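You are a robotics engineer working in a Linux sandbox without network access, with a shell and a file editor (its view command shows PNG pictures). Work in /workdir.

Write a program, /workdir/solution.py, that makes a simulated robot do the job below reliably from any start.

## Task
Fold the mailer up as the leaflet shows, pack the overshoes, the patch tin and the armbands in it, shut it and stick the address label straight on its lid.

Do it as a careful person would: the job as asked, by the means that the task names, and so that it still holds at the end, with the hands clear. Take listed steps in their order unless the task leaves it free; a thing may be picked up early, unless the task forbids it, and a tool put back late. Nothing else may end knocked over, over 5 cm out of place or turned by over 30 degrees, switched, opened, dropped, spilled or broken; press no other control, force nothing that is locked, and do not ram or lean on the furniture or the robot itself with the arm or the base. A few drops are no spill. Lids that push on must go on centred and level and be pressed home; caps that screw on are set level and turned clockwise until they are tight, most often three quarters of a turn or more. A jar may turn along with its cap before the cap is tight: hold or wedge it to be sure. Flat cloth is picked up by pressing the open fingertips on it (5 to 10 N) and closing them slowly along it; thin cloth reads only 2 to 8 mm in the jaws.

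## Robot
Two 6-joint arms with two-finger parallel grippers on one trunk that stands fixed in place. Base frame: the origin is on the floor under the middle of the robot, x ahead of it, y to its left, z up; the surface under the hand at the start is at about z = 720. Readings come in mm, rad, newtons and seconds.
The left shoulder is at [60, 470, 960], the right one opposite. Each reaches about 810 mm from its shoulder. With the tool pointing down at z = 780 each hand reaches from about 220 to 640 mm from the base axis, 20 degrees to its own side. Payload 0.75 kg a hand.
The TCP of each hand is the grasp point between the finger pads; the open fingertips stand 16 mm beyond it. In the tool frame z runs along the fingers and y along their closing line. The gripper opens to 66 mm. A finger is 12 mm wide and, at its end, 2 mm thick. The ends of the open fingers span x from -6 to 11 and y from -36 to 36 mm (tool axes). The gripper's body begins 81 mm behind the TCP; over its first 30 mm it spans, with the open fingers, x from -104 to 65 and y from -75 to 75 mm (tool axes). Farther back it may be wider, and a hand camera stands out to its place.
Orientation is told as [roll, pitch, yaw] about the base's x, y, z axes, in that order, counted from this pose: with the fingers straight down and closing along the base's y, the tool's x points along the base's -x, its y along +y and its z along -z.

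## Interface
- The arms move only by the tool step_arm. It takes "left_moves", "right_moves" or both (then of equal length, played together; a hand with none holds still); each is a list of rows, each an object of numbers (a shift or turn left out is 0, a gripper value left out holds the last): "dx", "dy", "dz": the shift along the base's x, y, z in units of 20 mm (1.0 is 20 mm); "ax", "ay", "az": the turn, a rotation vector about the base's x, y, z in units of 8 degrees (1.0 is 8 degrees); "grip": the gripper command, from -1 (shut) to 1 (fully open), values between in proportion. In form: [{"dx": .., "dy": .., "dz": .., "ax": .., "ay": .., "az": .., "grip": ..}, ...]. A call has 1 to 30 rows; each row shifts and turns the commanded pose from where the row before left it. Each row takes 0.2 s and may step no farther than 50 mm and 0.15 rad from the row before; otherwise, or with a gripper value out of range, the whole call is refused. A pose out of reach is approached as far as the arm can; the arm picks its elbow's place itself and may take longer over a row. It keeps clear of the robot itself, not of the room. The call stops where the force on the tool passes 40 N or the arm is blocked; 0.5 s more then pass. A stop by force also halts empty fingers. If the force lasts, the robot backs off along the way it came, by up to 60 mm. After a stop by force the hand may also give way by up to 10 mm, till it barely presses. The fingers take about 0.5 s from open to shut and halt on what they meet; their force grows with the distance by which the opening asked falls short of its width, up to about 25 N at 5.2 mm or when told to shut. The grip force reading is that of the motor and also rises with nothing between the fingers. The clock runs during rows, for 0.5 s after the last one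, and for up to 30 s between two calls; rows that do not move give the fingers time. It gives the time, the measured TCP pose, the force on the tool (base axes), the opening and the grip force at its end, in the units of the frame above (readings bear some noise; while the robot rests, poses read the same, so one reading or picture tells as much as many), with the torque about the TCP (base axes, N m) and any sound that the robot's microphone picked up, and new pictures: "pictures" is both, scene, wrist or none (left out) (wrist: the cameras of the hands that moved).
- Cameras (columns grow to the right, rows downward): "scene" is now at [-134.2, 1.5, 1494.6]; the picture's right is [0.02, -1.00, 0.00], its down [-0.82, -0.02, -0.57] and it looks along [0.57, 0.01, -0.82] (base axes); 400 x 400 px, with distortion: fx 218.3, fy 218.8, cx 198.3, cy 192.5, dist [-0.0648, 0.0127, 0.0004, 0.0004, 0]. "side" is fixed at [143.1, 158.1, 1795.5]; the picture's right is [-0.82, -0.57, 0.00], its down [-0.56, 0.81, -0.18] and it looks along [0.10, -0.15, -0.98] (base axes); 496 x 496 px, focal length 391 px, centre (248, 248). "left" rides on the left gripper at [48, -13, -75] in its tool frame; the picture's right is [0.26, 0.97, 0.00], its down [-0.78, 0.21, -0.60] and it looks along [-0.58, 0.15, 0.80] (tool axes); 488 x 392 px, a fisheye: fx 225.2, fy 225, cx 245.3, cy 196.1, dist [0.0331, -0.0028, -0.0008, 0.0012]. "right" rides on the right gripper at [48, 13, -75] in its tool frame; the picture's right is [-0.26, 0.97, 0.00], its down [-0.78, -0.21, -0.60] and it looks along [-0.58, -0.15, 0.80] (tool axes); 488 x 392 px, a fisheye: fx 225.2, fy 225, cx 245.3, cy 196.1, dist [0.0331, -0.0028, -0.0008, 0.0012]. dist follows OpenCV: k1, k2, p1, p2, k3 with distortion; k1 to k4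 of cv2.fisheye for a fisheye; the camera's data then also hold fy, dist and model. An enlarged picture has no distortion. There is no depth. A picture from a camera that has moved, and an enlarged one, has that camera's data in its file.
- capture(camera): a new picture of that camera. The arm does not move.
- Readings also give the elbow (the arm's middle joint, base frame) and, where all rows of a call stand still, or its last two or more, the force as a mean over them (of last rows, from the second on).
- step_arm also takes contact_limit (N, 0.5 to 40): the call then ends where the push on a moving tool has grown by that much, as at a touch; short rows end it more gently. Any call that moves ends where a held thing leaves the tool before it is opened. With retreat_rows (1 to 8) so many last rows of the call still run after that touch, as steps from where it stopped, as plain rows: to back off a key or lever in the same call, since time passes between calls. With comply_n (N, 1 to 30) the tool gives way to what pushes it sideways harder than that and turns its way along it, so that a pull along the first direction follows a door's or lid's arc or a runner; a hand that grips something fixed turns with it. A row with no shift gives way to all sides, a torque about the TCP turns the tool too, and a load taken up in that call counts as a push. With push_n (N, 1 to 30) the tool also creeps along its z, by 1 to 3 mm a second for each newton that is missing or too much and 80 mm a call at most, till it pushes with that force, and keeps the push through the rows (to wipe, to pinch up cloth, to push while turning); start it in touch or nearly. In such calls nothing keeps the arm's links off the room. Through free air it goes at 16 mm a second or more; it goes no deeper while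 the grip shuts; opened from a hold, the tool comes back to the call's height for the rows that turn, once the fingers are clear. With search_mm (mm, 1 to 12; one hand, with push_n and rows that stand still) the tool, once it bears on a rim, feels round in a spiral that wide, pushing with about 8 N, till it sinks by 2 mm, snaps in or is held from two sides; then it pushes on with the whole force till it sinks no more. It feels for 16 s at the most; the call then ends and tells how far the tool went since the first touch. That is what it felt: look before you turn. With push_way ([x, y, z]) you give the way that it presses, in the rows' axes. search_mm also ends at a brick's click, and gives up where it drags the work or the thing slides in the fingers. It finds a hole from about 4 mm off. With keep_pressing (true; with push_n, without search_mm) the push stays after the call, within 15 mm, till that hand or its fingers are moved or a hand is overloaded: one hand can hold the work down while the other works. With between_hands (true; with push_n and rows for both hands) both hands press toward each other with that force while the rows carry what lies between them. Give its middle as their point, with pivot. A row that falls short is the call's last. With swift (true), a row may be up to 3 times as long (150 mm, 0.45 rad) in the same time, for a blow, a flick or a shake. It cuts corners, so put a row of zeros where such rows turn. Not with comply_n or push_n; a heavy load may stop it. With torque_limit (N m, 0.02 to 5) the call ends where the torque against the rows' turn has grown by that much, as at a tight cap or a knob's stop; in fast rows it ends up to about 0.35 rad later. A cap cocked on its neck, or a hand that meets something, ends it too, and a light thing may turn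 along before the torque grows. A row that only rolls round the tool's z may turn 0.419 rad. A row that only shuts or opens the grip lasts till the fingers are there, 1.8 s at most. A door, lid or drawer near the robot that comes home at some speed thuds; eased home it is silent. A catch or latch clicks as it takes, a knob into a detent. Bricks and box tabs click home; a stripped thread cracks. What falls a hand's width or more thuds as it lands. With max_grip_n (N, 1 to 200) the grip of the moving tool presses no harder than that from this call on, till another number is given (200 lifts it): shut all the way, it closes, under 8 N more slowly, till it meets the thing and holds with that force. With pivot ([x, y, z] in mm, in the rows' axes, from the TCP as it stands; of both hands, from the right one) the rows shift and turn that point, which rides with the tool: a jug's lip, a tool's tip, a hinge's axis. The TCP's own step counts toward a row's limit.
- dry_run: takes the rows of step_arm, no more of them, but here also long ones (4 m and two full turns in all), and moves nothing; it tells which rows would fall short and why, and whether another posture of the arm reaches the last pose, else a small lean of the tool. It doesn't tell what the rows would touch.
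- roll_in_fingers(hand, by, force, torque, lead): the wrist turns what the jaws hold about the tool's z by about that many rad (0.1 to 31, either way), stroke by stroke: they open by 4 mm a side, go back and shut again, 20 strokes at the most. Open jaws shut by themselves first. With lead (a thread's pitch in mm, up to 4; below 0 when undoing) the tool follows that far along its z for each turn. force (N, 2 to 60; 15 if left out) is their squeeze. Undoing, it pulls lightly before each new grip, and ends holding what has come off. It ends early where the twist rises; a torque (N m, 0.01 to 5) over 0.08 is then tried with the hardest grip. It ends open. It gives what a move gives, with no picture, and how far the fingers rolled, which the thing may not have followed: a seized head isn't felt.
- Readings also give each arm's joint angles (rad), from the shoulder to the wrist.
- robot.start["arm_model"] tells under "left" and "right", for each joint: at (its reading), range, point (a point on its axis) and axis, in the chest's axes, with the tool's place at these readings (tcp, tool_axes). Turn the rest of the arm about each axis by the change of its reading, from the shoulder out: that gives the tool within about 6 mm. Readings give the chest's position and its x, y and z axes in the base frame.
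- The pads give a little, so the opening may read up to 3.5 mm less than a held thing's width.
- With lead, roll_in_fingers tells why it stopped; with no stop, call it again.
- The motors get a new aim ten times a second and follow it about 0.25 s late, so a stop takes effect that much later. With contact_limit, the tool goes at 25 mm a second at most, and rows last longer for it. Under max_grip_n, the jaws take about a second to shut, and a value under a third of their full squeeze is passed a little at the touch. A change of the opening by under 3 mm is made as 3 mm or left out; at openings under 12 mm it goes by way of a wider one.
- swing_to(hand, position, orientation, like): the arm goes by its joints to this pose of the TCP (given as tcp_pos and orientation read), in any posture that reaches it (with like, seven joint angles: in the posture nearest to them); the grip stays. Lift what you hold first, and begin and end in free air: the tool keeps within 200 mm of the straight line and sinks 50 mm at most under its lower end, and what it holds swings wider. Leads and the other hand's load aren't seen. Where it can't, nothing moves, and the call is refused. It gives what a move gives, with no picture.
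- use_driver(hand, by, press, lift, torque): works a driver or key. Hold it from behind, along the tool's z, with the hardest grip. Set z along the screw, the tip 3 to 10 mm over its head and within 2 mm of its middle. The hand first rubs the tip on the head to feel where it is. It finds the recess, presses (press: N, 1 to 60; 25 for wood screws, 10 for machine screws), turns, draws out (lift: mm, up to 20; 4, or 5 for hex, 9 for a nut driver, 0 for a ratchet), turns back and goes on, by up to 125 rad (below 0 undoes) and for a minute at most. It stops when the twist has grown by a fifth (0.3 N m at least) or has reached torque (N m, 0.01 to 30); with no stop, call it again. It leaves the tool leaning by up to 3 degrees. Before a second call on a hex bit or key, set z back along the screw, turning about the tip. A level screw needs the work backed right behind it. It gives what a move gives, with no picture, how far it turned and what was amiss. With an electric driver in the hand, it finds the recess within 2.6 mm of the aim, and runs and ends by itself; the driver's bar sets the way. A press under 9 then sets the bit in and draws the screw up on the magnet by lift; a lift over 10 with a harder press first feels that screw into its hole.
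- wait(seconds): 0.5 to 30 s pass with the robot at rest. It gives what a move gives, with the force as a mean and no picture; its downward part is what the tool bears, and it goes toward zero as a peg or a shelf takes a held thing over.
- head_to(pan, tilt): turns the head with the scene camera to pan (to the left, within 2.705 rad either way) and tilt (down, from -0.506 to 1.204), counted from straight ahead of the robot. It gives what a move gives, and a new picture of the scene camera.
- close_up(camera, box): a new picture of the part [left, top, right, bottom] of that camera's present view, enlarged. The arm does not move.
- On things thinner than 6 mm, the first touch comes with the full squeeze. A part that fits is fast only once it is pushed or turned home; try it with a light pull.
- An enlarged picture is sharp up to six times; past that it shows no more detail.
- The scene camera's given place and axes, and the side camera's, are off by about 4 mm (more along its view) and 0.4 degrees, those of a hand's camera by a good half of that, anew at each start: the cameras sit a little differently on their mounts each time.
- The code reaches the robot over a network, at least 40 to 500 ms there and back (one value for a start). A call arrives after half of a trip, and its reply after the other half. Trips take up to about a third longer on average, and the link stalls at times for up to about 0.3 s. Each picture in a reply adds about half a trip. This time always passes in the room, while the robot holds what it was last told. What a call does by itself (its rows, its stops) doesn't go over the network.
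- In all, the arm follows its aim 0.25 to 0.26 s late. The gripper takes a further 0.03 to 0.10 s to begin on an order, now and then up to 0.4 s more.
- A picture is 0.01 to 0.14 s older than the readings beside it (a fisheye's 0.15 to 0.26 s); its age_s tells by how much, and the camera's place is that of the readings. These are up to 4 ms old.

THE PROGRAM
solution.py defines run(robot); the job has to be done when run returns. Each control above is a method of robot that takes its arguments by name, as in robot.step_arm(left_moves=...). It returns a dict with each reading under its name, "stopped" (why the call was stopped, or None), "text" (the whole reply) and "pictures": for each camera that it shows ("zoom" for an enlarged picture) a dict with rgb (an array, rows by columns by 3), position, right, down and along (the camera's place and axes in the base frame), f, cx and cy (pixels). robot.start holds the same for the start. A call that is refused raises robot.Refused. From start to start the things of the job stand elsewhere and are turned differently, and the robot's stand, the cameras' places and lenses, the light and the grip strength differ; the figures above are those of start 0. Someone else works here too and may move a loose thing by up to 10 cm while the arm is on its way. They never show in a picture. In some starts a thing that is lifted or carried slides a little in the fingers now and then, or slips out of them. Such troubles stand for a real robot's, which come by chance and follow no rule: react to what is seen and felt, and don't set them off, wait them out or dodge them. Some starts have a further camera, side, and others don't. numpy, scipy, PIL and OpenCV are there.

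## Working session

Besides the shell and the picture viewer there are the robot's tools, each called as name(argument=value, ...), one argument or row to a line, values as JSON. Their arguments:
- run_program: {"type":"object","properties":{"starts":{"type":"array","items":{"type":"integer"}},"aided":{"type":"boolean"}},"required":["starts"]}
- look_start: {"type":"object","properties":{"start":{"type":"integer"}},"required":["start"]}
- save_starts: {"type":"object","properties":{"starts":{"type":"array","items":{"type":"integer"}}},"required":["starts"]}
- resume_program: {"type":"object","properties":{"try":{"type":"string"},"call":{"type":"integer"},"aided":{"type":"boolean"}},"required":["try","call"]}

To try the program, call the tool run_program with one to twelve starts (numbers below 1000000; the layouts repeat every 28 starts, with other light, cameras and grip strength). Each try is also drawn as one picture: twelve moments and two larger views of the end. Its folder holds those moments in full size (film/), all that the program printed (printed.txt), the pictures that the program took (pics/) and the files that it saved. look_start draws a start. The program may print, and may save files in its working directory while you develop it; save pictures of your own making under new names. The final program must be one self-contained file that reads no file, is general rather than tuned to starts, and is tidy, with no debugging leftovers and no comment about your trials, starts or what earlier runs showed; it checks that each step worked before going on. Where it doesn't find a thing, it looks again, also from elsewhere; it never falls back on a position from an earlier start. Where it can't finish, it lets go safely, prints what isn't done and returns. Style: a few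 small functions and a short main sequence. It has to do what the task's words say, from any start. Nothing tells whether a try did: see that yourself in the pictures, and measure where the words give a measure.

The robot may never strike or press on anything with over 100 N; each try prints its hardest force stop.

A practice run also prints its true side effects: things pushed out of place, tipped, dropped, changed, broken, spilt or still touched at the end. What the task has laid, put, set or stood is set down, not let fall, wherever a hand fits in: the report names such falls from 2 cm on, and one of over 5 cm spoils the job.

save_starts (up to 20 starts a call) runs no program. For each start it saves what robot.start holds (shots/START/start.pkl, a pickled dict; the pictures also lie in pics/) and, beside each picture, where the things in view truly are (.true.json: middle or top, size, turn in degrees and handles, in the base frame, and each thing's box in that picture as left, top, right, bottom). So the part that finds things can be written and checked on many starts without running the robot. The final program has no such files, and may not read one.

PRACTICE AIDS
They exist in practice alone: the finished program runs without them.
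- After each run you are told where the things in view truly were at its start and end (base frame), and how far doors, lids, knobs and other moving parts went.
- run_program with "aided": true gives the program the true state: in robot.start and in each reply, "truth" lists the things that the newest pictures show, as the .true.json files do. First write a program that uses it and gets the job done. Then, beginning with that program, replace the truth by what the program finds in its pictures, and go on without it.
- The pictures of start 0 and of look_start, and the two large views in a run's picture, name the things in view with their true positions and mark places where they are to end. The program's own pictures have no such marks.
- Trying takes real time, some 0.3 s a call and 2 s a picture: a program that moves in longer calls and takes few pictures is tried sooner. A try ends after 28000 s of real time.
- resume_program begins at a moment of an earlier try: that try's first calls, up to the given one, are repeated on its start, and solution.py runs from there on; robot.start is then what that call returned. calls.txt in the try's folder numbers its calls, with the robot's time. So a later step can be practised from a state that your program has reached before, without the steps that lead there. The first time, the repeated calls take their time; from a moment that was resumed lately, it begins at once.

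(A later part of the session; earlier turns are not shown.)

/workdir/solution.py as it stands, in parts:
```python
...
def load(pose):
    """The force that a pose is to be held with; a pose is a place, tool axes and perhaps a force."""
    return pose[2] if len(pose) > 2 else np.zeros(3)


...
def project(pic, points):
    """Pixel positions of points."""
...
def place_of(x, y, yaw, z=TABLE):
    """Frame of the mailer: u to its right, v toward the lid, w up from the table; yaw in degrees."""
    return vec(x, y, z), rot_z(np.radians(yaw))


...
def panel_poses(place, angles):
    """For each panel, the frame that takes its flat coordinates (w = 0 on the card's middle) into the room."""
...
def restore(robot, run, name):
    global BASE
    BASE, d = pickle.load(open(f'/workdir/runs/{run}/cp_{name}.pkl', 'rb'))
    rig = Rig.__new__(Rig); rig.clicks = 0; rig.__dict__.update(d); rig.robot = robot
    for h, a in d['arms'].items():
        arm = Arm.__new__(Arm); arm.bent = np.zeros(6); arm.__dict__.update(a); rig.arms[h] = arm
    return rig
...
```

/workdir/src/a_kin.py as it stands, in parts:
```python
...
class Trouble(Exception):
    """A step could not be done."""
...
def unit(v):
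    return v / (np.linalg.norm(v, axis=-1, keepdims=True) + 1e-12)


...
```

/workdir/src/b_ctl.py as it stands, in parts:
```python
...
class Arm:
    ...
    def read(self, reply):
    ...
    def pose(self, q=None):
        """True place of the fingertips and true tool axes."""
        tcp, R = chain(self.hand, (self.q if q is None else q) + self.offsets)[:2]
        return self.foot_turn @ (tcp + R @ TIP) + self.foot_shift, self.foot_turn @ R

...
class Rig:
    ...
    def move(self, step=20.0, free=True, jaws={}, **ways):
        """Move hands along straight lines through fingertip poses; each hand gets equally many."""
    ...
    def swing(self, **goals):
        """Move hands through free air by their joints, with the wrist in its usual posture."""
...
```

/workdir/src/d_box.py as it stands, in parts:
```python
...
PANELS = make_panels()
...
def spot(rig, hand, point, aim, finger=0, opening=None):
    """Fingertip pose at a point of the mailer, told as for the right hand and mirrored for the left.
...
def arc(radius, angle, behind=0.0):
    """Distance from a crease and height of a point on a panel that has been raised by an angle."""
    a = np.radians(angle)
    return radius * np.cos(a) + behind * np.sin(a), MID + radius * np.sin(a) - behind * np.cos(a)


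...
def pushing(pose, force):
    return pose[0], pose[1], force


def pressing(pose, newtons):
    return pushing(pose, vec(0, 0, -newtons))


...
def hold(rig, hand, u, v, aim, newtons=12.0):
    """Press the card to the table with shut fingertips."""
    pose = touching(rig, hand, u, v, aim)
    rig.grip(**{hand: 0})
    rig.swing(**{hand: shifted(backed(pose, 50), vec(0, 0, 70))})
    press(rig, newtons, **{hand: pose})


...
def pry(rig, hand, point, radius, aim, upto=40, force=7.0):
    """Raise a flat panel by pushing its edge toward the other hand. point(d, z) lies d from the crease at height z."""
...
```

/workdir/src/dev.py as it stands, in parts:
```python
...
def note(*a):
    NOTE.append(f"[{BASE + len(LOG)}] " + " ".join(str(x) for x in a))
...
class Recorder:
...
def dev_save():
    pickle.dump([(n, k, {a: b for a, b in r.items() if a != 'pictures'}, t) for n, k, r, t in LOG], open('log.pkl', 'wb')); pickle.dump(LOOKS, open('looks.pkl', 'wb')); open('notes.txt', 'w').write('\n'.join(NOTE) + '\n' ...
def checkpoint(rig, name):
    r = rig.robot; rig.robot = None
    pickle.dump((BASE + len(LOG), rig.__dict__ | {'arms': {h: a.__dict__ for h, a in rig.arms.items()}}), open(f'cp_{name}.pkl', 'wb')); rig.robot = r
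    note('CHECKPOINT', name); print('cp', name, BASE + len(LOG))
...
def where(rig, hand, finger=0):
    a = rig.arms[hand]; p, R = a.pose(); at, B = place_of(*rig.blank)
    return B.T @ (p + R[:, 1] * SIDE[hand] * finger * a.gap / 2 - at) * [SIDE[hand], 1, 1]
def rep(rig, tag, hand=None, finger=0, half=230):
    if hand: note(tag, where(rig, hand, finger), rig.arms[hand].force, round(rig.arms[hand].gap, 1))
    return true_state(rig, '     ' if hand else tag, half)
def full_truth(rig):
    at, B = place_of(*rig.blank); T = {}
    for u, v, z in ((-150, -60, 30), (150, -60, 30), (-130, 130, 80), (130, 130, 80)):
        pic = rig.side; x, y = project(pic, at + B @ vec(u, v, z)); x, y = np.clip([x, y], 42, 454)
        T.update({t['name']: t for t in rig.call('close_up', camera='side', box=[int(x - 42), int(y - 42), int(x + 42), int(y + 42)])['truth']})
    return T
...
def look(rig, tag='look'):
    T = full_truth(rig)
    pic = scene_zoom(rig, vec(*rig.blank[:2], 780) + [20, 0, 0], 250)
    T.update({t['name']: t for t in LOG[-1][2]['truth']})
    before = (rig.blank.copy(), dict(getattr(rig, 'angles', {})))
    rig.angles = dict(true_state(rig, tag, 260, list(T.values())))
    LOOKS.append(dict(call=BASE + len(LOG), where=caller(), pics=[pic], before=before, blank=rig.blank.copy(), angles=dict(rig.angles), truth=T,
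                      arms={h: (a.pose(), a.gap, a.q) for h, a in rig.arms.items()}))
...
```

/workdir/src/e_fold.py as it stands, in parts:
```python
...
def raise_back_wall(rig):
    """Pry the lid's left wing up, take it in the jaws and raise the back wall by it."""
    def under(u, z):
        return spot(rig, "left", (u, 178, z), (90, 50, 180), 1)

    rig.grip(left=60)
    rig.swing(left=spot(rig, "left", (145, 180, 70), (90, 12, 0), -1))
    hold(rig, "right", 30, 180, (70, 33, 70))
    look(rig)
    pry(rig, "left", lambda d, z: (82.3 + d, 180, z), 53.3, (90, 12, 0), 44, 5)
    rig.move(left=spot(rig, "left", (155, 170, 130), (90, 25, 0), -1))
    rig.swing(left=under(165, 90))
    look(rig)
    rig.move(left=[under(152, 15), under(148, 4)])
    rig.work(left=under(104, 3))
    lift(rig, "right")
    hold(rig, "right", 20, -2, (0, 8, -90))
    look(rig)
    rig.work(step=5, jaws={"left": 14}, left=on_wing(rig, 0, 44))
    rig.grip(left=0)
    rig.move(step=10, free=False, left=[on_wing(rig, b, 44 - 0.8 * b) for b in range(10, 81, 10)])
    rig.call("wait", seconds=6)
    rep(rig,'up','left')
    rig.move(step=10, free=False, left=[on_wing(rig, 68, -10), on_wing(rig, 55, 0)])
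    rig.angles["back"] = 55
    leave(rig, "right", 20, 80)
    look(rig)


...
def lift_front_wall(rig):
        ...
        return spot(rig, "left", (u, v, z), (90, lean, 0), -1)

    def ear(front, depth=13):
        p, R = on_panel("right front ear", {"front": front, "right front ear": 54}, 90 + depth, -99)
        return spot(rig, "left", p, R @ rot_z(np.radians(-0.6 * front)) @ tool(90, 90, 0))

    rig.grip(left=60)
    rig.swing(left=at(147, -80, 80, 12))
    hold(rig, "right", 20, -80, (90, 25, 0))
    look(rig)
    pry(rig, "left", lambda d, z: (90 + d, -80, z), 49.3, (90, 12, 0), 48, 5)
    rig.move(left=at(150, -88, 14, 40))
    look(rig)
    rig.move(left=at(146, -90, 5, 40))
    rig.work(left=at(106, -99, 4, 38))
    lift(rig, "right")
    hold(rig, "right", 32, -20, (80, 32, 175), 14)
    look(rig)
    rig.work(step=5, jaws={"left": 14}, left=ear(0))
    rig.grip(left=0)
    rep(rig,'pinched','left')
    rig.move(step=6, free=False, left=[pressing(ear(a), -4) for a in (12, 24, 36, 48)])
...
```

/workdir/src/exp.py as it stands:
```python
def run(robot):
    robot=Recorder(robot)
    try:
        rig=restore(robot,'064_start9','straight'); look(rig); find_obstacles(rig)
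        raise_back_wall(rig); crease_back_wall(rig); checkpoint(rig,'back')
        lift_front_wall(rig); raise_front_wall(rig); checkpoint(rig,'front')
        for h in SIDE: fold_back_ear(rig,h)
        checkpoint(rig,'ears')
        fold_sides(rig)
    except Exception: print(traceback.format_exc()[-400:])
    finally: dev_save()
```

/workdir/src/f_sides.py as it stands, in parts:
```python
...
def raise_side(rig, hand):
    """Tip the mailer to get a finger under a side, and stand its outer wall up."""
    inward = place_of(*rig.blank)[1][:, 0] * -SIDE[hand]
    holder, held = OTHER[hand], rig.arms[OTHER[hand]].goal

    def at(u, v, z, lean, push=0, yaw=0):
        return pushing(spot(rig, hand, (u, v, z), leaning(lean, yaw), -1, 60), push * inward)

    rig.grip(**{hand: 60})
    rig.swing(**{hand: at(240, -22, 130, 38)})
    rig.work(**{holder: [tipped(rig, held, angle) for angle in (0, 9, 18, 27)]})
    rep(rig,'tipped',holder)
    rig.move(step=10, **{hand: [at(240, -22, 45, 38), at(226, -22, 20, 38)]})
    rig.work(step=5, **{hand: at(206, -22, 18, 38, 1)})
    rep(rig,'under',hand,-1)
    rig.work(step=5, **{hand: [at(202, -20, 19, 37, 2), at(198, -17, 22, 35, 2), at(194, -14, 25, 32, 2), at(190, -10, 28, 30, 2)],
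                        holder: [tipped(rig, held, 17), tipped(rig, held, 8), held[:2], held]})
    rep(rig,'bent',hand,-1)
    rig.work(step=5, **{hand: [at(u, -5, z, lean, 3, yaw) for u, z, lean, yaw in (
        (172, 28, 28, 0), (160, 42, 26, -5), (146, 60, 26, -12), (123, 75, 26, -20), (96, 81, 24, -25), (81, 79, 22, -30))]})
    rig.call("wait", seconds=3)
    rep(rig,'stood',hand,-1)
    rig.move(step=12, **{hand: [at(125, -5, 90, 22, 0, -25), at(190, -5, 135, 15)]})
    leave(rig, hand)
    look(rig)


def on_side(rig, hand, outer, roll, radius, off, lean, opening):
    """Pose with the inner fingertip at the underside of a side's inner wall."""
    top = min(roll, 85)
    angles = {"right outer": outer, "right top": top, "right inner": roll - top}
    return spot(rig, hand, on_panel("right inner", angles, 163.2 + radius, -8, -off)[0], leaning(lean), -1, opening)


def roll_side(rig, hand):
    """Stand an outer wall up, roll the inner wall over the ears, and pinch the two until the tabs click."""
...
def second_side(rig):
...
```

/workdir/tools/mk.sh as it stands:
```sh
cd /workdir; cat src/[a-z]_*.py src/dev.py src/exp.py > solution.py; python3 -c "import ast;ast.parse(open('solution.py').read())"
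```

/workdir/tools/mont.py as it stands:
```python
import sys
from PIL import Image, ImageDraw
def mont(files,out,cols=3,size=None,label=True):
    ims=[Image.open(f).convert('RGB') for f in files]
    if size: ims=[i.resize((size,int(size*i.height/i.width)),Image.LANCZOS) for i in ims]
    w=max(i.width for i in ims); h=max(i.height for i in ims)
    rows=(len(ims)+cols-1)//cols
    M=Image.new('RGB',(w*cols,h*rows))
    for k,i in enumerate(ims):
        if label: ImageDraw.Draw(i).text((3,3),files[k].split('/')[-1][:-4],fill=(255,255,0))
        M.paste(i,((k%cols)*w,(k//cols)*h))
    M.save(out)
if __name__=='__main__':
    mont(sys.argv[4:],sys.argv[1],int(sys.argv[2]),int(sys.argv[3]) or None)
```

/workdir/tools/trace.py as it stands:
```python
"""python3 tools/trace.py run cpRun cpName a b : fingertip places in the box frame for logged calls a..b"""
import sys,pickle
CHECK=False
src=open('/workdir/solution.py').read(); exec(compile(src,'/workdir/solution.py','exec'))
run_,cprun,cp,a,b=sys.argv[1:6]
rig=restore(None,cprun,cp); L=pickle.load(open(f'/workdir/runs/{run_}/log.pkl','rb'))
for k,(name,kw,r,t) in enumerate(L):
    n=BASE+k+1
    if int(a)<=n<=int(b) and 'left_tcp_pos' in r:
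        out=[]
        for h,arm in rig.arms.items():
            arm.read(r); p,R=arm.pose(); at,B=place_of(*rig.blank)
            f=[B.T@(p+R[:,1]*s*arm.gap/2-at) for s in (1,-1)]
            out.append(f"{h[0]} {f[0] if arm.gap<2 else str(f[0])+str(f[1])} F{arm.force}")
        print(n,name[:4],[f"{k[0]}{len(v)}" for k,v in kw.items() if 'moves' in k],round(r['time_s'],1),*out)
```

```bash
cd /workdir && python3 - <<'E'
s=open('src/d_box.py').read()
a=s.index('def pry')
s=s[:a]+'''def pry(rig, name, v, upto):
    """Raise a flat wing or ear of the left half by pushing on its edge, while the right hand holds the card."""
    crease, edge = PANELS[name][3][0][0], min(u for u, _ in PANELS[name][3])
    arm = rig.arms["left"]

    def at(d, z):
        return spot(rig, "left", (d - crease, v, z), (90, 12, 0), -1)

    for force in (6.5, 7.5, 8.5, 9):
        radius = crease - edge
        push = force * unit((rig.arms["right"].pose()[0] - at(radius, 0)[0]) * [1, 1, 0])
        rig.move(left=[at(radius + 7, 30), at(radius + 7, 6)])
        unloaded, start = arm.gap, at(radius - 1, 0)
        rig.move(step=3, free=False, left=[pressing(at(radius + 7, 0), 1.2), pressing(start, 1.2),
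                                           pushing(start, push - [0, 0, 1.2]), pushing(start, push)])
        for radius in np.arange(radius - 1, radius - 9, -1.5):
            if arm.gap - unloaded > 1.1:
                break
            rig.move(free=False, left=pushing(at(radius - 1.5, 0), push))
        note('push', where(rig, 'left', -1), round(arm.gap - unloaded, 1), radius)
        rig.move(step=2, free=False, left=[pushing(at(*arc(radius, angle, 1.5)), push) for angle in (5, 10)])
        rig.move(step=4, free=False, left=[pushing(at(*arc(radius, angle, 2)), 0.7 * push) for angle in np.linspace(16, upto, 4)])
        rep(rig,'pried','left',-1)
        rig.move(step=8, left=[at(*arc(radius + 10, angle)) for angle in (upto - 8, 25)] + [at(radius + 25, 50)])
        look(rig)
        if rig.angles[name] > 11:
            return
    raise Trouble(f"the {name} does not come up")
'''
open('src/d_box.py','w').write(s)
s=open('src/e_fold.py').read()
s=s.replace('''pry(rig, "left", lambda d, z: (82.3 + d, 180, z), 53.3, (90, 12, 0), 44, 5)''','pry(rig, "left wing", 180, 44)')
s=s.replace('''hold(rig, "right", 30, 180, (70, 33, 70))''','hold(rig, "right", 30, 180, (70, 33, 70), 14)')
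s=s.replace('''hold(rig, "right", 20, -80, (90, 25, 0))''','hold(rig, "right", 20, -80, (90, 25, 0), 14)')
s=s.replace('''    pry(rig, "left", lambda d, z: (90 + d, -80, z), 49.3, (90, 12, 0), 48, 5)
    rig.move(left=at(150, -88, 14, 40))
    look(rig)
''','''    pry(rig, "left front ear", -80, 48)
    rig.move(left=at(152, -88, 14, 40))
''')
s=s.replace('''    rig.swing(left=under(165, 90))
    look(rig)
''','''    rig.swing(left=under(165, 90))
''')
open('src/e_fold.py','w').write(s)
E
sh tools/mk.sh
```

```text
(no output)
```

resume_program(
  try="064_start9",
  call=60,
  aided=true,
)

```text
start 9: the program ran to its end; ended at 541 s after 288 calls; force stops 1, the hardest at 40 N; side effects: mailer is still touched; mailer front is still touched; mailer left side is still touched; mailer left inner is still touched; picture: runs/077_start9/film.png
truly, at the start (base frame, mm): mailer middle [333.0, 29.0, 721.0], turned -91.0 degrees; overshoes middle [394.0, 490.0, 737.0], turned 93.0 degrees; mailer inside top [337.0, 29.0, 723.0], turned -91.0 degrees; patch tin middle [415.0, 392.0, 737.0], turned 9.0 degrees; armbands middle [418.0, 314.0, 737.0], turned 14.0 degrees; address label middle [368.0, -263.0, 795.0], turned -118.0 degrees; mailer front wall middle [247.0, 30.0, 721.0], turned to 0.0 degrees (shut 90.0, open 0.0); mailer right front ear middle [247.0, -83.0, 721.0], turned to -0.0 degrees (shut 90.0, open 0.0); small order board middle [408.0, 406.0, 724.0], turned 9.0 degrees; mailer right outer wall middle [331.0, -96.0, 721.0], turned to -0.0 degrees (shut 90.0, open 0.0); mailer back wall middle [418.0, 29.0, 721.0], turned to -0.0 degrees (shut 90.0, open 0.0); mailer left front ear middle [250.0, 144.0, 721.0],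 turned to -0.0 degrees (shut 90.0, open 0.0); mailer left outer wall middle [334.0, 154.0, 721.0], turned to -0.0 degrees (shut 90.0, open 0.0); mailer right wall top middle [331.0, -130.0, 721.0], turned to 0.0 degrees (shut 90.0, open 0.0); mailer right back ear middle [416.0, -85.0, 721.0], turned to 0.0 degrees (shut 90.0, open 0.0); mailer left wall top middle [334.0, 189.0, 721.0], turned to 0.0 degrees (shut 90.0, open 0.0)
truly, at the end (base frame, mm): mailer middle [380.0, 20.0, 721.0], turned -92.0 degrees; overshoes middle [394.0, 490.0, 737.0], turned 93.0 degrees; mailer inside top [384.0, 20.0, 723.0], turned -92.0 degrees; patch tin middle [415.0, 392.0, 737.0], turned 9.0 degrees; armbands middle [418.0, 314.0, 737.0], turned 14.0 degrees; address label middle [368.0, -263.0, 795.0], turned -118.0 degrees; mailer left wall top middle [384.0, 109.0, 788.0], turned to -2.7 degrees (shut 90.0, open 0.0); mailer left outer wall middle [384.0, 111.0, 753.0], turned to 93.6 degrees (shut 90.0, open 0.0); mailer left inner wall middle [384.0, 109.0, 822.0], turned to -0.0 degrees (shut 90.0, open 0.0); mailer left front ear middle [343.0, 95.0, 753.0], turned to 133.0 degrees (shut 90.0, open 0.0); mailer front wall middle [323.0, 22.0, 752.0], turned to 83.2 degrees (shut 90.0, open 0.0); mailer left back ear middle [422.0, 102.0, 756.0], turned to 105.6 degrees (shut 90.0, open 0.0); mailer right front ear middle [319.0, -92.0, 751.0], turned to 0.4 degrees (shut 90.0, open 0.0); mailer right outer wall middle [375.0, -105.0, 722.0], turned to 0.7 degrees (shut 90.0, open 0.0); mailer right back ear middle [414.0, -73.0, 756.0], turned to 86.5 degrees (shut 90.0, open 0.0); mailer back wall middle [442.0, 17.0, 752.0], turned to 76.7 degrees (shut 90.0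, open 0.0)
truly, parts that move: mailer front wall turns from 90 (shut) to 0 (open) degrees: 0 at the start, 0 to 85.4 on the way, 83.2 at the end; mailer right front ear turns from 90 (shut) to 0 (open) degrees: -0 at the start, -0 to 0.5 on the way, 0.4 at the end; mailer right outer wall turns from 90 (shut) to 0 (open) degrees: -0 at the start, -0 to 2.2 on the way, 0.7 at the end; mailer back wall turns from 90 (shut) to 0 (open) degrees: -0 at the start, -0 to 144.1 on the way, 76.7 at the end; mailer left front ear turns from 90 (shut) to 0 (open) degrees: -0 at the start, -0 to 158.7 on the way, 133 at the end; mailer left outer wall turns from 90 (shut) to 0 (open) degrees: -0 at the start, -0 to 94.1 on the way, 93.6 at the end; mailer right wall top turns from 90 (shut) to 0 (open) degrees: 0 at the start, 0 to 2.4 on the way, 1.3 at the end; mailer right back ear turns from 90 (shut) to 0 (open) degrees: 0 at the start, -6.3 to 148.6 on the way, 86.5 at the end
cp back 166
cp front 230
cp ears 284
cp ear 314
cp looseleft 347
ution.py", line 1272, in _checked
    return _play(self, full, jaws)
  File "solution.py", line 242, in play
    raise (Slipped if "left the tool" in why else Trouble)("the arm was stopped: " + why)
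<run_path>.Trouble: the arm was stopped: stopped in row 4 (left hand): the force on the tool passed its limit at 40 N (the readings are from after the stop); the commanded pose is now the measured one
```

```bash
cd /workdir && sh tools/last.sh 'leant|CLEAR'
```

```text
runs/077_start9
[65] look @296,1,722,-93
[76] look 
[78] push [133.1 182.2 0.5] 1.2 52.3
[80] pried [111.5 176.5 37.5] [-3.3 3.5 -7.2] 59.7 | 
[87] look 
[89] push [132.8 180.3 0.4] 1.2 52.3
[91] pried [118.9 180.1 37.2] [-4.6 9.6 -3.7] 60.6 | Lliwi=43
[98] look Lliwi=17
[113] look Lliwi=19 @291,-3,721,-94
[117] up [107.2 81.9 115.1] [8.1 -3.9 -13.2] 2.0 | Lliwi=-19 bawa=78 li=3
[126] look bawa=51 Lliwi~ @297,-5,724,-92 tilt 2
[127] carried [103. 124.6 102.4] [-19.3 5. 5. ] 1.7 | bawa=49 @390,21,726,-90 tilt 3
[129] 70 [105.9 94.2 114.8] [15.7 -3.4 -6.9] 1.7 | bawa=61 li=5 @382,24,726,-90 tilt 3
[131] 85 [108. 65.3 114.3] [13.2 -3.2 -0.9] 1.7 | bawa=73 li=10 @376,25,722,-89
[133] 100 [107.5 33.2 116.8] [11.1 -3.7 1.6] 1.7 | bawa=89
[135] 115 [107.2 1.1 110.3] [7.3 -3.9 3.6] 1.7 | Lliwi=-3 bawa=106 li=8
[137] 130 [109.3 -24.6 96.7] [5. -1.7 6.7] 1.7 | Lliwi=-7 bawa=123 @377,28,721,-89
[139] 140 [109.8 -38.8 82.5] [4. -0.3 9.3] 1.7 | Lliwi=-10 bawa=136 li=5 @379,29,721,-90
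[142] (array([0.6, 3. , 0.8]), np.float64(6.52673798559847)) [109.6 -50.9 67.7] [5. -4.8 8. ] 2.0 | Lbaea=-14 Lliwi=-12 bawa=143 li=10
[145] (array([1.4, 2.5, 0.3]), np.float64(6.732723634335594)) [106.5 -39.5 67.2] [-6.8 5. 11.5] 2.0 | Lbaea=-16
[148] (array([1.9, 2.1, 0.4]), np.float64(7.013581798886776)) [106.3 -39.9 67.3] [-4.7 5.8 11. ] 2.0 | 
[151] (array([1.9, 1.7, -0.4]), np.float64(6.699321629715882)) [106.6 -40.8 66.5] [-5.3 6.2 12.9] 2.0 | Lbaea=-18 @379,27,721,-91
[154] (array([2.2, 1.5, -0.4]), np.float64(6.424794505825048)) [106.6 -40.8 66.5] [-5. 2.5 8.6] 2.0 | 
[156] back [108. 52.5 123.8] [-13.1 3.2 3.6] 1.7 | Lbaea=-6 Lliwi=2 bawa=86 li=2 @384,26,727,-91 tilt 3
[166] look bawa~ @383,26,722,-91
[166] CHECKPOINT back
[177] look bawa=84 Lbaea~
[179] push [138.5 -77.4 0.2] 1.8 48.30000000000001
[181] pried [118.2 -79.1 39. ] [-0.7 4.2 -8.2] 60.0 | Lbaea=-6 Lfrea=55
[188] look Lfrea=24
[201] look Lfrea=31 Rbaea=-6 bawa=82 Lbaea~ @379,18,721,-91
[203] pinched [97.2 -100.1 11.1] [-1.1 -0.1 1.7] 2.0 | Lfrea=52
[206] lifted [97.4 -84.2 39.8] [-11.2 5.1 0.2] 2.9 | Lfrea=56 Rouwa=2 frwa=34 @379,19,723,-91 tilt 1
[215] look Lfrea=30 frwa=16 @379,19,721,-91
[221] up [39.7 -53.5 43.2] [-19.3 11. 5.8] 41.2 | Lbaea=-6 frwa=85 @383,18,721,-92
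[230] look Lliwi=2 frwa=47 Rbaea~ @377,18,721,-90
[230] CHECKPOINT front
[239] look 
[244] back ear [61.7 46.5 30.9] [-6. -4.3 5.3] 0.0 | Rbaea=149 bawa=66
[251] look Rbaea=87
[266] look Lbaea~ @378,20,721,-90
[271] back ear [54.1 49. 37.6] [-5.7 2.9 6.9] 0.0 | Lbaea=154
[278] look Lbaea=90 Lfrea~
[284] CHECKPOINT ears
[291] taken [37.8 -55.5 3.5] [-4.5 -2.4 13.2] 3.5 | Lfrea=30 bawa=70 frwa=84 @377,21,721,-92
[297] look 
[302] front ear [57. -27.7 27.8] [-0.9 2.5 3.3] 0.0 | Lfrea=159
[309] look Lfrea=93
[312] upright [109.8 48.8 116.9] [16.1 -7.1 -5.3] 0.0 | Lliwi=7 bawa=92 li=3
[314] CHECKPOINT ear
[317] tipped [37.7 -39.5 51.9] [-15.7 -15.6 4.9] 3.5 | bawa=78 @386,23,746,-93 tilt 26
[320] under [207.7 -20.5 17.3] [-7.5 6.8 4.4] 60.3 | Louwa=2
[322] bent [190.9 -9.3 28.3] [-2.5 3.6 -6.4] 60.3 | Linwa=9 Lliwi=3 Louwa=15 Lwato=10 Rouwa=2 @381,20,721,-93
[325] stood [84.5 -4.8 76.8] [-9.2 13.7 5.3] 60.6 | Lbaea=109 Lfrea=139 Louwa=94 Lwato=20 li=1
[334] look Lbaea=90 Lfrea=93 Louwa~ Linwa~ Lwato~
[338] (75, 60) [79.9 -5.2 93.7] [-9.5 10. 1.7] 66.1 | Linwa=9 Lliwi=3 Louwa=48 Lwato=21
[340] (90, 75) [49.4 -5.9 80.9] [-8.9 11.4 2.4] 66.1 | Louwa=71
[342] (92, 100) [44.6 -7.1 57.3] [-9.3 12.5 3. ] 66.1 | Louwa=73 Lwato=19
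[344] (92, 120) [47.3 -4.9 49.8] [-10.3 14.7 11.9] 66.1 | Linwa=11 Louwa=69 Lwato=21
[346] (92, 138) [46. -3.3 52.4] [-12.4 14.8 22.7] 47.0 | Lbaea=92 Louwa=91 Lwato=1
[347] CHECKPOINT looseleft
[348] TEXT ['stops so far: 1, the hardest at 40 N', 'stopped in row 4 (left hand): the force on the tool passed its limit at 40 ']
```

```bash
cd /workdir && ls runs/077_start9/pics | tail -22; grep -E '^\[3(2[3-9]|3[0-9])\]' runs/077_start9/notes.txt | cut -c1-260
```

```text
374_zoom.json
374_zoom.png
379_zoom.json
379_zoom.png
380_zoom.json
380_zoom.png
381_zoom.json
381_zoom.png
382_zoom.json
382_zoom.png
383_zoom.json
383_zoom.png
388_zoom.json
388_zoom.png
390_zoom.json
390_zoom.png
392_zoom.json
392_zoom.png
394_zoom.json
394_zoom.png
396_zoom.json
396_zoom.png
[323]       Linwa=9 Lwato=10 frwa=84 Louwa=15 Rouwa=2 Lfrea=93 Lbaea=90 Rbaea=86 Lliwi=3 mailer@[381.0, 20.0, 721.0],-93.0,0
[325] stood [84.5 -4.8 76.8] [-9.2 13.7  5.3] 60.6
[326]       Linwa=8 Lwato=20 frwa=83 Louwa=94 Lbaea=109 Lliwi=3 Lfrea=139 Rouwa=1 li=1 mailer@[381.0, 20.0, 721.0],-92.0,0
[334] look frwa=83 Rouwa=1 Rbaea=86 Rwato=1 bawa=77 Lfrea=93 Rinwa=1 Lbaea=90 li=1 mailer@[380.0, 20.0, 721.0],-92.0,0
[338] (75, 60) [79.9 -5.2 93.7] [-9.5 10.   1.7] 66.1
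[339]       Linwa=9 frwa=83 Lwato=21 Lfrea=93 Louwa=48 Lbaea=90 Lliwi=3 Rouwa=1 Rbaea=86 mailer@[380.0, 20.0, 721.0],-92.0,0
```

```bash
cd /workdir && ls runs/077_start9/pics | grep png | tail -14 | tr '\n' ' '; python3 tools/mont.py /tmp/m.png 4 380 runs/077_start9/pics/{371,374,379,381,383,388,390,396}_zoom.png
```

```text
366_zoom.png 369_zoom.png 371_zoom.png 374_zoom.png 379_zoom.png 380_zoom.png 381_zoom.png 382_zoom.png 383_zoom.png 388_zoom.png 390_zoom.png 392_zoom.png 394_zoom.png 396_zoom.png 
```

View /tmp/m.png

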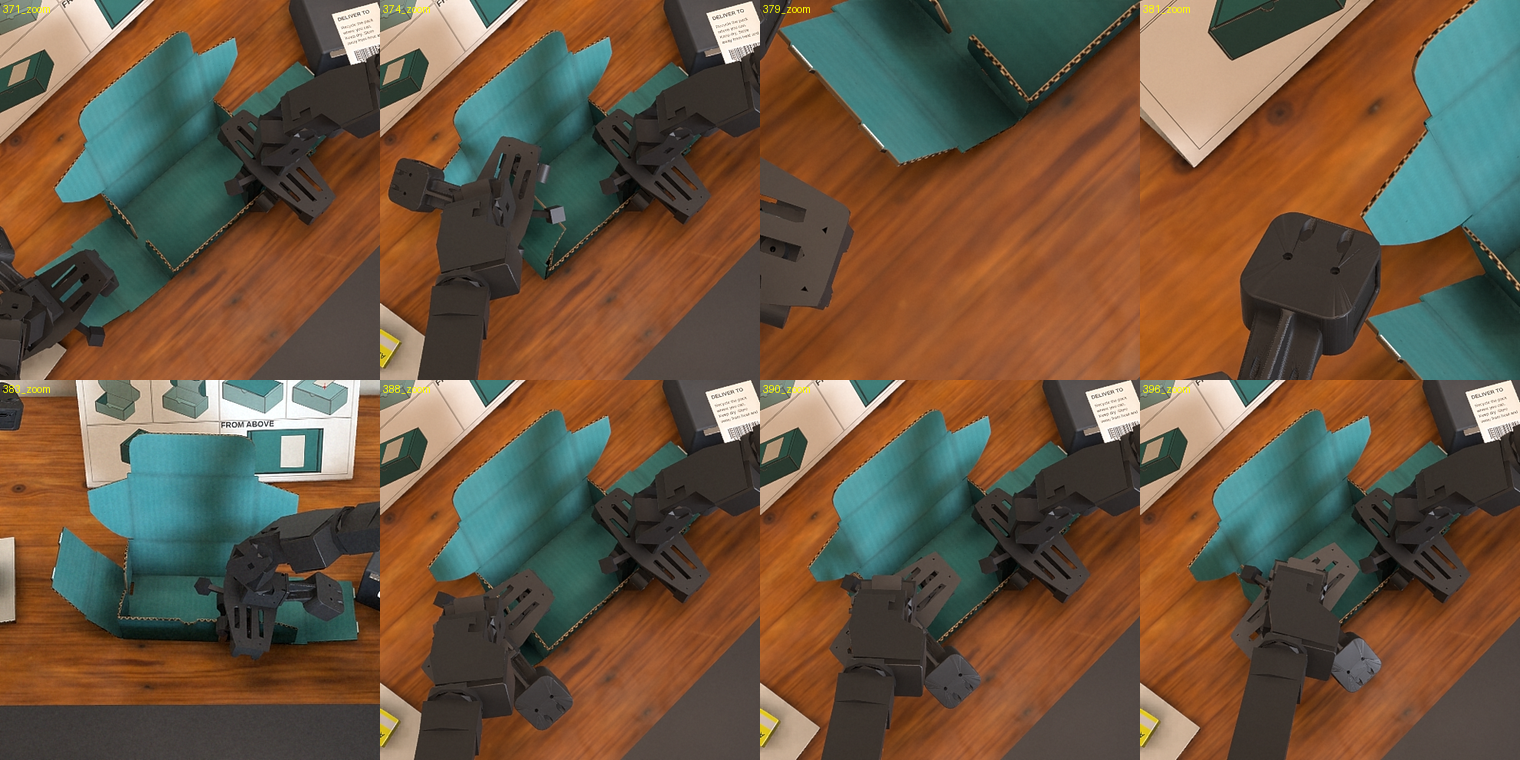

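```bash
cd /workdir && python3 tools/trace.py 077_start9 077_start9 ear 1 1 >/dev/null; cat > /tmp/tr.py <<'E'
import sys,pickle
CHECK=False
src=open('/workdir/solution.py').read(); exec(compile(src,'/workdir/solution.py','exec'))
run_,cp,base,a,b=sys.argv[1:6]
rig=restore(None,run_,cp); L=pickle.load(open(f'/workdir/runs/{run_}/log.pkl','rb'))
for k,(name,kw,r,t) in enumerate(L):
    n=int(base)+k+1
    if int(a)<=n<=int(b) and 'left_tcp_pos' in r:
        out=[]
        for h,arm in rig.arms.items():
            arm.read(r); p,R=arm.pose(); at,B=place_of(*rig.blank)
            f=[B.T@(p+R[:,1]*s*arm.gap/2-at) for s in (1,-1)]
            if any(k.startswith(h) for k in kw): out.append(f"{h[0]} {f[0] if arm.gap<2 else str(f[0])+str(f[1])} F{arm.force}")
        print(n,name[:4],[f"{k[0]}{len(v)}" for k,v in kw.items() if 'moves' in k],round(r['time_s'],1),*out)
E
cp /tmp/tr.py tools/trace.py; python3 tools/trace.py 077_start9 ear 60 326 340; grep -n "def roll_side" -A14 solution.py
```

```text
327 step ['l11'] 518.4 l [-192.9   -0.5  134.7][-134.7   -3.   149.3] F[10.6 -9.1 -4. ]
328 step ['l1'] 519.3 l [-193.4   -0.6  134.6][-135.3   -3.1  149.2] F[ 9.2 -9.2 -5.6]
329 step ['l8'] 521.6 l [-277.8   -6.4  202.1][-248.1  -58.5  201.9] F[ 1.1 -1.5 -8. ]
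335 step ['l2'] 524.2 l [-279.9   -3.1  203.2][-247.4  -60.4  202.7] F[ 1.3 -1.6 -6.3]
336 step ['l18'] 528.5 l [-166.4   -9.1  145.3][-230.2   -6.4  129.2] F[2.3 0.1 6.1]
337 step ['l4'] 530.0 l [-165.9   -5.7   81. ][-229.4   -2.4   64.1] F[ 2.9 -0.3  7.1]
338 step ['l12'] 533.1 l [-78.5  -2.8  93.7][-142.4    0.3   77.2] F[-9.5 10.   1.7]
340 step ['l5'] 535.1 l [-47.9  -3.3  80.9][-112.5   -0.9   67.2] F[-8.9 11.4  2.4]
1066:def roll_side(rig, hand):
1067-    """Stand an outer wall up, roll the inner wall over the ears, and pinch the two until the tabs click."""
1068-    def go(opening, *way, step=8):
1069-        rig.work(step=step, jaws={hand: opening}, **{hand: [on_side(rig, hand, *w) for w in way]})
1070-        rep(rig,str(way[-1][:2]),hand,-1)
1071-
1072-    start = on_side(rig, hand, 45, 22, 36, 14, 15, 66)
1073-    rig.grip(**{hand: 66})
1074-    rig.swing(**{hand: shifted(start, vec(0, 0, 70))})
1075-    rig.move(**{hand: start})
1076-    go(66, (60, 45, 36, 3, 15, 66), (75, 60, 38, 3, 15, 66))
1077-    go(66, (90, 75, 40, 2, 12, 66))
1078-    go(66, (92, 100, 41, 2, 10, 66))
1079-    go(66, (92, 120, 42, 2, 6, 66))
1080-    go(46, (92, 138, 43, 2, 3, 46), step=4)
```

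```bash
cd /workdir && python3 - <<'E'
import pickle
L=pickle.load(open('runs/077_start9/log.pkl','rb'))
for n in range(330,335):
    name,kw,r,t=L[n-61]; print(n,name,kw,[t['name'][7:] or 'box' for t in r.get('truth',[])])
E
cat > /tmp/ov.py <<'E'
CHECK=False
exec(open('/workdir/solution.py').read())
K=pickle.load(open('/workdir/runs/077_start9/looks.pkl','rb'))
k=[k for k in K if k['call']==334][0]; pic=k['pics'][0]
im=cv2.resize(pic['rgb'],None,fx=2.5,fy=2.5,interpolation=cv2.INTER_CUBIC)
for o,col in ((46,(255,0,0)),(36,(255,255,0))):
  A=dict(k['angles']); A.update({'left outer':o,'left top':20,'left inner':5})
  for n,(p,R) in panel_poses(place_of(*k['blank']),A).items():
    if n in('left outer','left inner'):
      P=np.c_[PANELS[n][3],np.zeros(len(PANELS[n][3]))]@R.T+p
      cv2.polylines(im,[np.int32((project(pic,P)+.5)*2.5-.5)],True,col,1)
cv2.imwrite('/tmp/m.png',im[250:750,:600,::-1])
E
python3 /tmp/ov.py
```

```text
330 close_up {'camera': 'side', 'box': [180, 263, 264, 347]} ['box', 'es', 'inside', 'in', 's', ' label', 'front wall', 'right front ear', 'right outer wall', 'right back ear', 'right wall top', 'back wall', 'left front ear', 'right inner wall', 'left back ear', 'lid']
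331 close_up {'camera': 'side', 'box': [264, 186, 348, 270]} ['box', 'es', 'inside', 'in', 's', ' label', 'front wall', 'right front ear', 'right outer wall', 'right back ear', 'right wall top', 'back wall', 'left front ear', 'right inner wall', 'left back ear', 'lid']
332 close_up {'camera': 'side', 'box': [134, 199, 218, 283]} ['box', 'es', 'inside', 'in', 's', ' label', 'front wall', 'right front ear', 'right outer wall', 'right back ear', 'right wall top', 'back wall', 'left front ear', 'right inner wall', 'left back ear', 'lid']
333 close_up {'camera': 'side', 'box': [210, 135, 294, 219]} ['box', 'es', 'inside', 'in', 's', ' label', 'front wall', 'right front ear', 'right outer wall', 'right back ear', 'right wall top', 'back wall', 'left front ear', 'right inner wall', 'left back ear', 'lid']
334 close_up {'camera': 'scene', 'box': [131, 115, 255, 238]} ['box', 'es', 'inside', 'in', 's', ' label', 'front wall', 'right front ear', 'right outer wall', 'right back ear', 'right wall top', 'back wall', 'left front ear', 'right inner wall', 'left back ear', 'lid']
```

View /tmp/m.png

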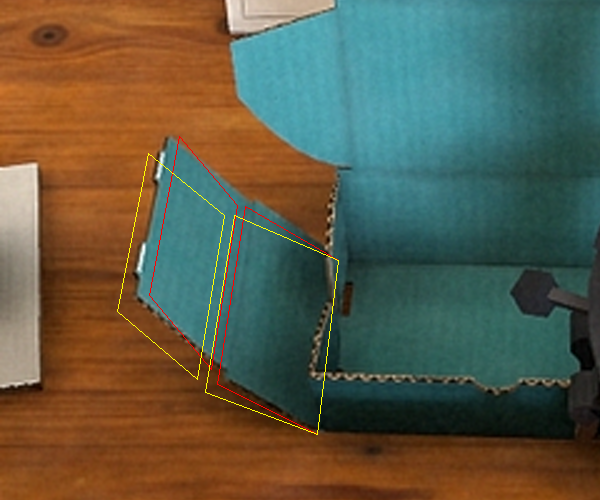

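```bash
cd /workdir && python3 - <<'E'
s=open('src/f_sides.py').read()
s=s.replace("(96, 81, 24, -25), (81, 79, 22, -30))]})","(96, 81, 24, -25), (81, 79, 22, -30), (71, 77, 22, -30))]})")
s=s.replace("start = on_side(rig, hand, 45, 22, 36, 14, 15, 66)","start = on_side(rig, hand, 45, 22, 36, 26, 15, 66)")
open('src/f_sides.py','w').write(s)
s=open('src/dev.py').read()
s=s.replace("""    T = full_truth(rig)
    pic =""","""    T = {}
    pic =""")
open('src/dev.py','w').write(s)
E
cat > src/exp.py <<'E'
def run(robot):
    robot=Recorder(robot)
    try:
        rig=restore(robot,'077_start9','ear'); look(rig)
        raise_side(rig, "left"); roll_side(rig, "left"); checkpoint(rig,'left'); second_side(rig)
    except Exception: print(traceback.format_exc()[-400:])
    finally: dev_save()
E
sh tools/mk.sh
```

```text
(no output)
```

resume_program(
  try="077_start9",
  call=314,
  aided=true,
)

```text
start 9: the program ran to its end; ended at 719 s after 128 calls; force stops 1, the hardest at 40 N; side effects: mailer is still touched; mailer front is still touched; mailer right front ear is still touched; picture: runs/078_start9/film.png
truly, at the start (base frame, mm): mailer middle [333.0, 29.0, 721.0], turned -91.0 degrees; overshoes middle [394.0, 490.0, 737.0], turned 93.0 degrees; mailer inside top [337.0, 29.0, 723.0], turned -91.0 degrees; patch tin middle [415.0, 392.0, 737.0], turned 9.0 degrees; armbands middle [418.0, 314.0, 737.0], turned 14.0 degrees; address label middle [368.0, -263.0, 795.0], turned -118.0 degrees; mailer front wall middle [247.0, 30.0, 721.0], turned to 0.0 degrees (shut 90.0, open 0.0); mailer right front ear middle [247.0, -83.0, 721.0], turned to -0.0 degrees (shut 90.0, open 0.0); small order board middle [408.0, 406.0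, 724.0], turned 9.0 degrees; mailer right outer wall middle [331.0, -96.0, 721.0], turned to -0.0 degrees (shut 90.0, open 0.0); mailer back wall middle [418.0, 29.0, 721.0], turned to -0.0 degrees (shut 90.0, open 0.0); mailer left front ear middle [250.0, 144.0, 721.0], turned to -0.0 degrees (shut 90.0, open 0.0); mailer left outer wall middle [334.0, 154.0, 721.0], turned to -0.0 degrees (shut 90.0, open 0.0); mailer right wall top middle [331.0, -130.0, 721.0], turned to 0.0 degrees (shut 90.0, open 0.0); mailer right back ear middle [416.0, -85.0, 721.0], turned to 0.0 degrees (shut 90.0, open 0.0); mailer left wall top middle [334.0, 189.0, 721.0], turned to 0.0 degrees (shut 90.0, open 0.0)
truly, at the end (base frame, mm): mailer middle [395.0, 82.0, 721.0], turned -98.0 degrees; overshoes middle [394.0, 490.0, 737.0], turned 93.0 degrees; mailer inside top [399.0, 81.0, 723.0], turned -98.0 degrees; patch tin middle [415.0, 392.0, 737.0], turned 9.0 degrees; armbands middle [418.0, 314.0, 737.0], turned 14.0 degrees; address label middle [353.0, -240.0, 759.0], turned -119.0 degrees; mailer right front ear middle [353.0, -3.0, 751.0], turned to 91.0 degrees (shut 90.0, open 0.0); mailer front wall middle [342.0, 89.0, 753.0], turned to 90.3 degrees (shut 90.0, open 0.0); mailer right outer wall middle [377.0, -42.0, 722.0], turned to 0.0 degrees (shut 90.0, open 0.0); mailer right back ear middle [419.0, -14.0, 756.0], turned to 86.3 degrees (shut 90.0, open 0.0); mailer left front ear middle [378.0, 175.0, 751.0], turned to 89.7 degrees (shut 90.0, open 0.0); mailer right wall top middle [372.0, -76.0, 722.0], turned to 0.1 degrees (shut 90.0, open 0.0); mailer left outer wall middle [411.0, 194.0, 746.0], turned to 50.3 degrees (shut 90.0, open 0.0); mailer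 left inner wall middle [410.0, 187.0, 789.0], turned to 72.5 degrees (shut 90.0, open 0.0); mailer left back ear middle [445.0, 166.0, 756.0], turned to 87.6 degrees (shut 90.0, open 0.0); mailer right inner wall middle [367.0, -110.0, 722.0], turned to -0.1 degrees (shut 90.0, open 0.0)
truly, parts that move: mailer front wall turns from 90 (shut) to 0 (open) degrees: 0 at the start, 0 to 91.1 on the way, 90.3 at the end; mailer right front ear turns from 90 (shut) to 0 (open) degrees: -0 at the start, -0 to 150.1 on the way, 91 at the end; mailer right outer wall turns from 90 (shut) to 0 (open) degrees: -0 at the start, -0.3 to 2.5 on the way, 0 at the end; mailer back wall turns from 90 (shut) to 0 (open) degrees: -0 at the start, -0 to 144.1 on the way, 76.4 at the end; mailer left front ear turns from 90 (shut) to 0 (open) degrees: -0 at the start, -0 to 158.7 on the way, 89.7 at the end; mailer left outer wall turns from 90 (shut) to 0 (open) degrees: -0 at the start, -0 to 96.6 on the way, 50.3 at the end; mailer right wall top turns from 90 (shut) to 0 (open) degrees: 0 at the start, -1.9 to 1.2 on the way, 0.1 at the end; mailer right back ear turns from 90 (shut) to 0 (open) degrees: 0 at the start, -6.3 to 148.6 on the way, 86.3 at the end
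cp looseleft 345
cp left 374
cp ear2 399
cp looseright 430
_checked
    return _play(self, full, jaws)
  File "solution.py", line 242, in play
    raise (Slipped if "left the tool" in why else Trouble)("the arm was stopped: " + why)
<run_path>.Trouble: the arm was stopped: stopped in row 9 (right hand): the force on the tool passed its limit at 40 N (the readings are from after the stop) (hand on the other arm); the commanded pose is now the measured one
```

```bash
cd /workdir && sh tools/last.sh 'leant|CLEAR'
```

```text
runs/078_start9
[315] look Lbaea=90 Lfrea=93 Lliwi=3 Rbaea=86 bawa=86 frwa=84 @378,22,721,-92
[318] tipped [37.4 -39.3 52.3] [-15.8 -15.7 5. ] 3.5 | bawa=78 @387,24,746,-93 tilt 26
[321] under [207.5 -21.2 17.4] [-8.2 6.2 5.3] 60.3 | Louwa=2
[323] bent [190. -9.8 27.7] [-2.1 5. -6.8] 60.3 | Linwa=9 Louwa=15 Lwato=10 Rouwa=2 @381,20,721,-92
[327] stood [78.5 -6.1 74.6] [-14.2 20.8 9. ] 62.1 | Lbaea=118 Lfrea=152 Linwa=-1 Louwa=97 Lwato=34 frwa=82
[332] look Lbaea=90 Lfrea=93 Louwa=53 bawa=73 frwa=88 Lwato~
[336] (75, 60) [81.5 -4.6 94.8] [-9.9 10. 2.1] 65.8 | Linwa=4 Lliwi=3 Louwa=90 Lwato=22
[338] (90, 75) [49.5 -3.9 80.4] [-7.8 11.4 3.4] 65.8 | Lbaea=98 Linwa=12 Lwato=61
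[340] (92, 100) [44.1 -3.9 62.4] [-6.6 11.3 4.5] 65.8 | Lbaea=100 Linwa=32 Lwato=67
[342] (92, 120) [46.1 -4. 48.9] [-8.4 11.2 5. ] 66.1 | Lbaea=98 Linwa=56 Lwato=61
[344] (92, 138) [51.1 -5.4 36.8] [-8.1 12. 4.8] 45.8 | Lbaea=89 Linwa=77 Louwa=88 Lwato=57
[345] CHECKPOINT looseleft
[346] 38 [57.5 -3.8 21.4] [-10.4 17.7 12.9] 36.5 | Lbaea=91 Linwa=101 Louwa=90 Lwato=49
[348] 26 [66. -3.5 20.3] [5.1 -6. 9.8] 27.5 | Lbaea=89 Linwa=111 Lwato=46
[350] 17 [74.2 -3.7 18.5] [-2.5 4.1 14.7] 19.4 | Lfrea=91 Linwa=117 Lwato=49
[352] 9 [77.7 -3.6 18. ] [5.6 -6.4 9.6] 15.7 | Linwa=119 Lwato=52 bawa=75
[357] rolled [86.6 -6.7 15.5] [-11.5 19.4 9.1] 9.3 | Linwa=122 Lwato=57 bawa=78 @378,20,721,-91
[360] TEXT ['stopped in row 4 (left hand): the held thing left the tool; the commanded p']
[363] rolled [88. -7.9 10.8] [-8.8 14.7 5.7] 9.0 | Linwa=119 Lwato=60 bawa=80 @379,23,724,-91 tilt 2
[368] rolled [86.2 -7.3 13.6] [-8.3 15.3 7.4] 9.0 | Linwa=117 Lwato=62
[374] look Louwa~ Linwa~ Lwato~
[374] CHECKPOINT left
[377] look frwa=84 @393,71,725,-99 tilt 4
[389] taken [35.5 -53.2 3.3] [2.9 -6. 12.7] 3.8 | Linwa=73 Louwa=50 Lwato=33 bawa=77 @396,79,721,-98
[391] look 
[396] front ear [59.8 -23.8 28.4] [-3.3 -6.8 4. ] 0.0 | Rfrea=150
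[399] look Rfrea=88
[399] CHECKPOINT ear2
[403] tipped [24.7 -38.9 49.1] [-15. 9.8 5.2] 3.8 | frwa=86 @405,76,744,-97 tilt 25
[406] under [234.6 -28.2 10.6] [-8. -9.5 7.7] 60.3 | Rwato=-2 frwa=91
[408] bent [200. -14.3 23.2] [-10.7 -8.9 5.3] 60.3 | frwa=89 @396,80,721,-99
[412] stood [55.9 -27. 65.3] [-11. -14.1 2.8] 60.3 | 
[417] look 
[421] (75, 60) [77.5 0. 99.4] [-11. -13.8 0.7] 66.1 | 
[423] (90, 75) [43.6 -2.6 80.1] [-11.4 -17.2 1.1] 66.1 | 
[425] (92, 100) [39.5 -2.2 58.1] [-11.4 -17.8 2.9] 66.1 | 
[427] (92, 120) [42.9 -4.7 43.5] [-12.6 -18.8 2.1] 66.1 | 
[429] (92, 138) [48.5 -5.6 30.8] [-13. -20.5 3.6] 46.4 | 
[430] CHECKPOINT looseright
[431] 38 [48.6 -2.6 26.9] [-16.3 -31.7 15.4] 37.4 | Rfrea=92 @396,82,722,-99
[433] 26 [54.8 -3. 27.3] [11.1 18.3 4.7] 26.4 | Rfrea=100
[435] 17 [60.8 -3.7 25.2] [11.5 18.9 14.9] 16.8 | Rfrea=104
[437] 9 [83.3 -7.4 5.5] [3.2 6.5 2.6] 8.4 | Rfrea=88
[442] TEXT ['stops so far: 1, the hardest at 40 N', 'stopped in row 9 (right hand): the force on the tool passed its limit at 40']
```

```bash
cd /workdir && grep -E '^\[(399|40[0-9]|41[0-2])\]' runs/078_start9/notes.txt | cut -c1-220; python3 tools/trace.py 078_start9 ear2 314 396 412; ls runs/078_start9/pics | grep png | tail -16 | tr '\n' ' '
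```

```text
[399] look frwa=83 Lfrea=90 Louwa=50 Linwa=73 Lbaea=88 Rfrea=88 Lwato=33 bawa=77 Rbaea=86 mailer@[396.0, 80.0, 721.0],-98.0,0
[399] CHECKPOINT ear2
[402]   CLEAR work:276<raise_side:1042 {'L rail-lid': 0, 'L rail-L wing': 0}
[403] tipped [ 24.7 -38.9  49.1] [-15.    9.8   5.2] 3.8
[404]       frwa=86 Lfrea=90 Louwa=50 Linwa=73 Lbaea=88 Lwato=33 bawa=77 Rfrea=88 Rinwa=1 Rbaea=86 mailer@[405.0, 76.0, 744.0],-97.0,25
[404]   CLEAR raise_side:1044<second_side:1126 {'R finger-label feeder': 4, 'R rail-label feeder': 0}
[405]   CLEAR work:276<raise_side:1045 {'R rail-label feeder': 2, 'R finger-label feeder': 6}
[406] under [234.6 -28.2  10.6] [-8.  -9.5  7.7] 60.3
[407]       frwa=91 Rinwa=-1 Lfrea=90 Rwato=-2 Louwa=50 Linwa=73 Lbaea=88 Lwato=33 bawa=76 mailer@[406.0, 77.0, 744.0],-97.0,25
[408] bent [200.  -14.3  23.2] [-10.7  -8.9   5.3] 60.3
[409]       frwa=89 Lfrea=90 Louwa=50 Rfrea=88 Rbaea=86 Linwa=72 Lbaea=88 mailer@[396.0, 80.0, 721.0],-99.0,0
[412] stood [ 55.9 -27.   65.3] [-11.  -14.1   2.8] 60.3
396 wait [] 641.6
398 step ['r18'] 646.2 r [143.7 -22.6 115.6] F[-2.5 -1.5 -9.2]
400 step ['r2'] 647.9 r [172.3 -21.4 117.1][112.5 -20.8 124.2] F[ 0.8  2.2 -6.7]
401 step ['r30'] 654.6 r [206.8 -24.5 164. ][255.6 -10.1 131.6] F[11.6  9.1 -5.1]
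402 step ['r2'] 655.7 r [219.  -15.4 165. ][268.4 -12.7 130.5] F[11.9  9.5 -4.4]
403 step ['l11'] 658.6 l [-24.7 -40.6  49.9][-24.7 -37.2  48.2] F[-15.    9.8   5.2]
405 step ['r12'] 662.0 r [216.  -20.8  46.5][268.1 -16.7  16.4] F[-12.2  -5.7   9.1]
406 step ['r5'] 663.7 r [186.3 -19.   41.7][237.6 -13.6  10.6] F[-8.  -9.5  7.7]
408 step ['r15', 'l15'] 667.7 r [149.2  -6.   51.5][202.2  -0.6  23.2] F[-10.7  -8.9   5.3] l [-28.  -54.3   3.6][-28.  -52.3   3.6] F[ 8.  -4.3 15.2]
410 step ['r30'] 674.8 r [14.2 -1.5 93.4][ 62.8 -26.6  67.9] F[-12.7 -16.8   2.7]
411 step ['r2'] 675.9 r [ 8.2 -2.5 90.7][ 56.7 -27.6  65.2] F[-12.1 -17.3   2.6]
412 wait [] 679.5
450_zoom.png 453_zoom.png 458_zoom.png 461_zoom.png 463_zoom.png 467_zoom.png 472_zoom.png 477_zoom.png 479_zoom.png 481_zoom.png 483_zoom.png 485_zoom.png 487_zoom.png 489_zoom.png 491_zoom.png 493_zoom.png 
```

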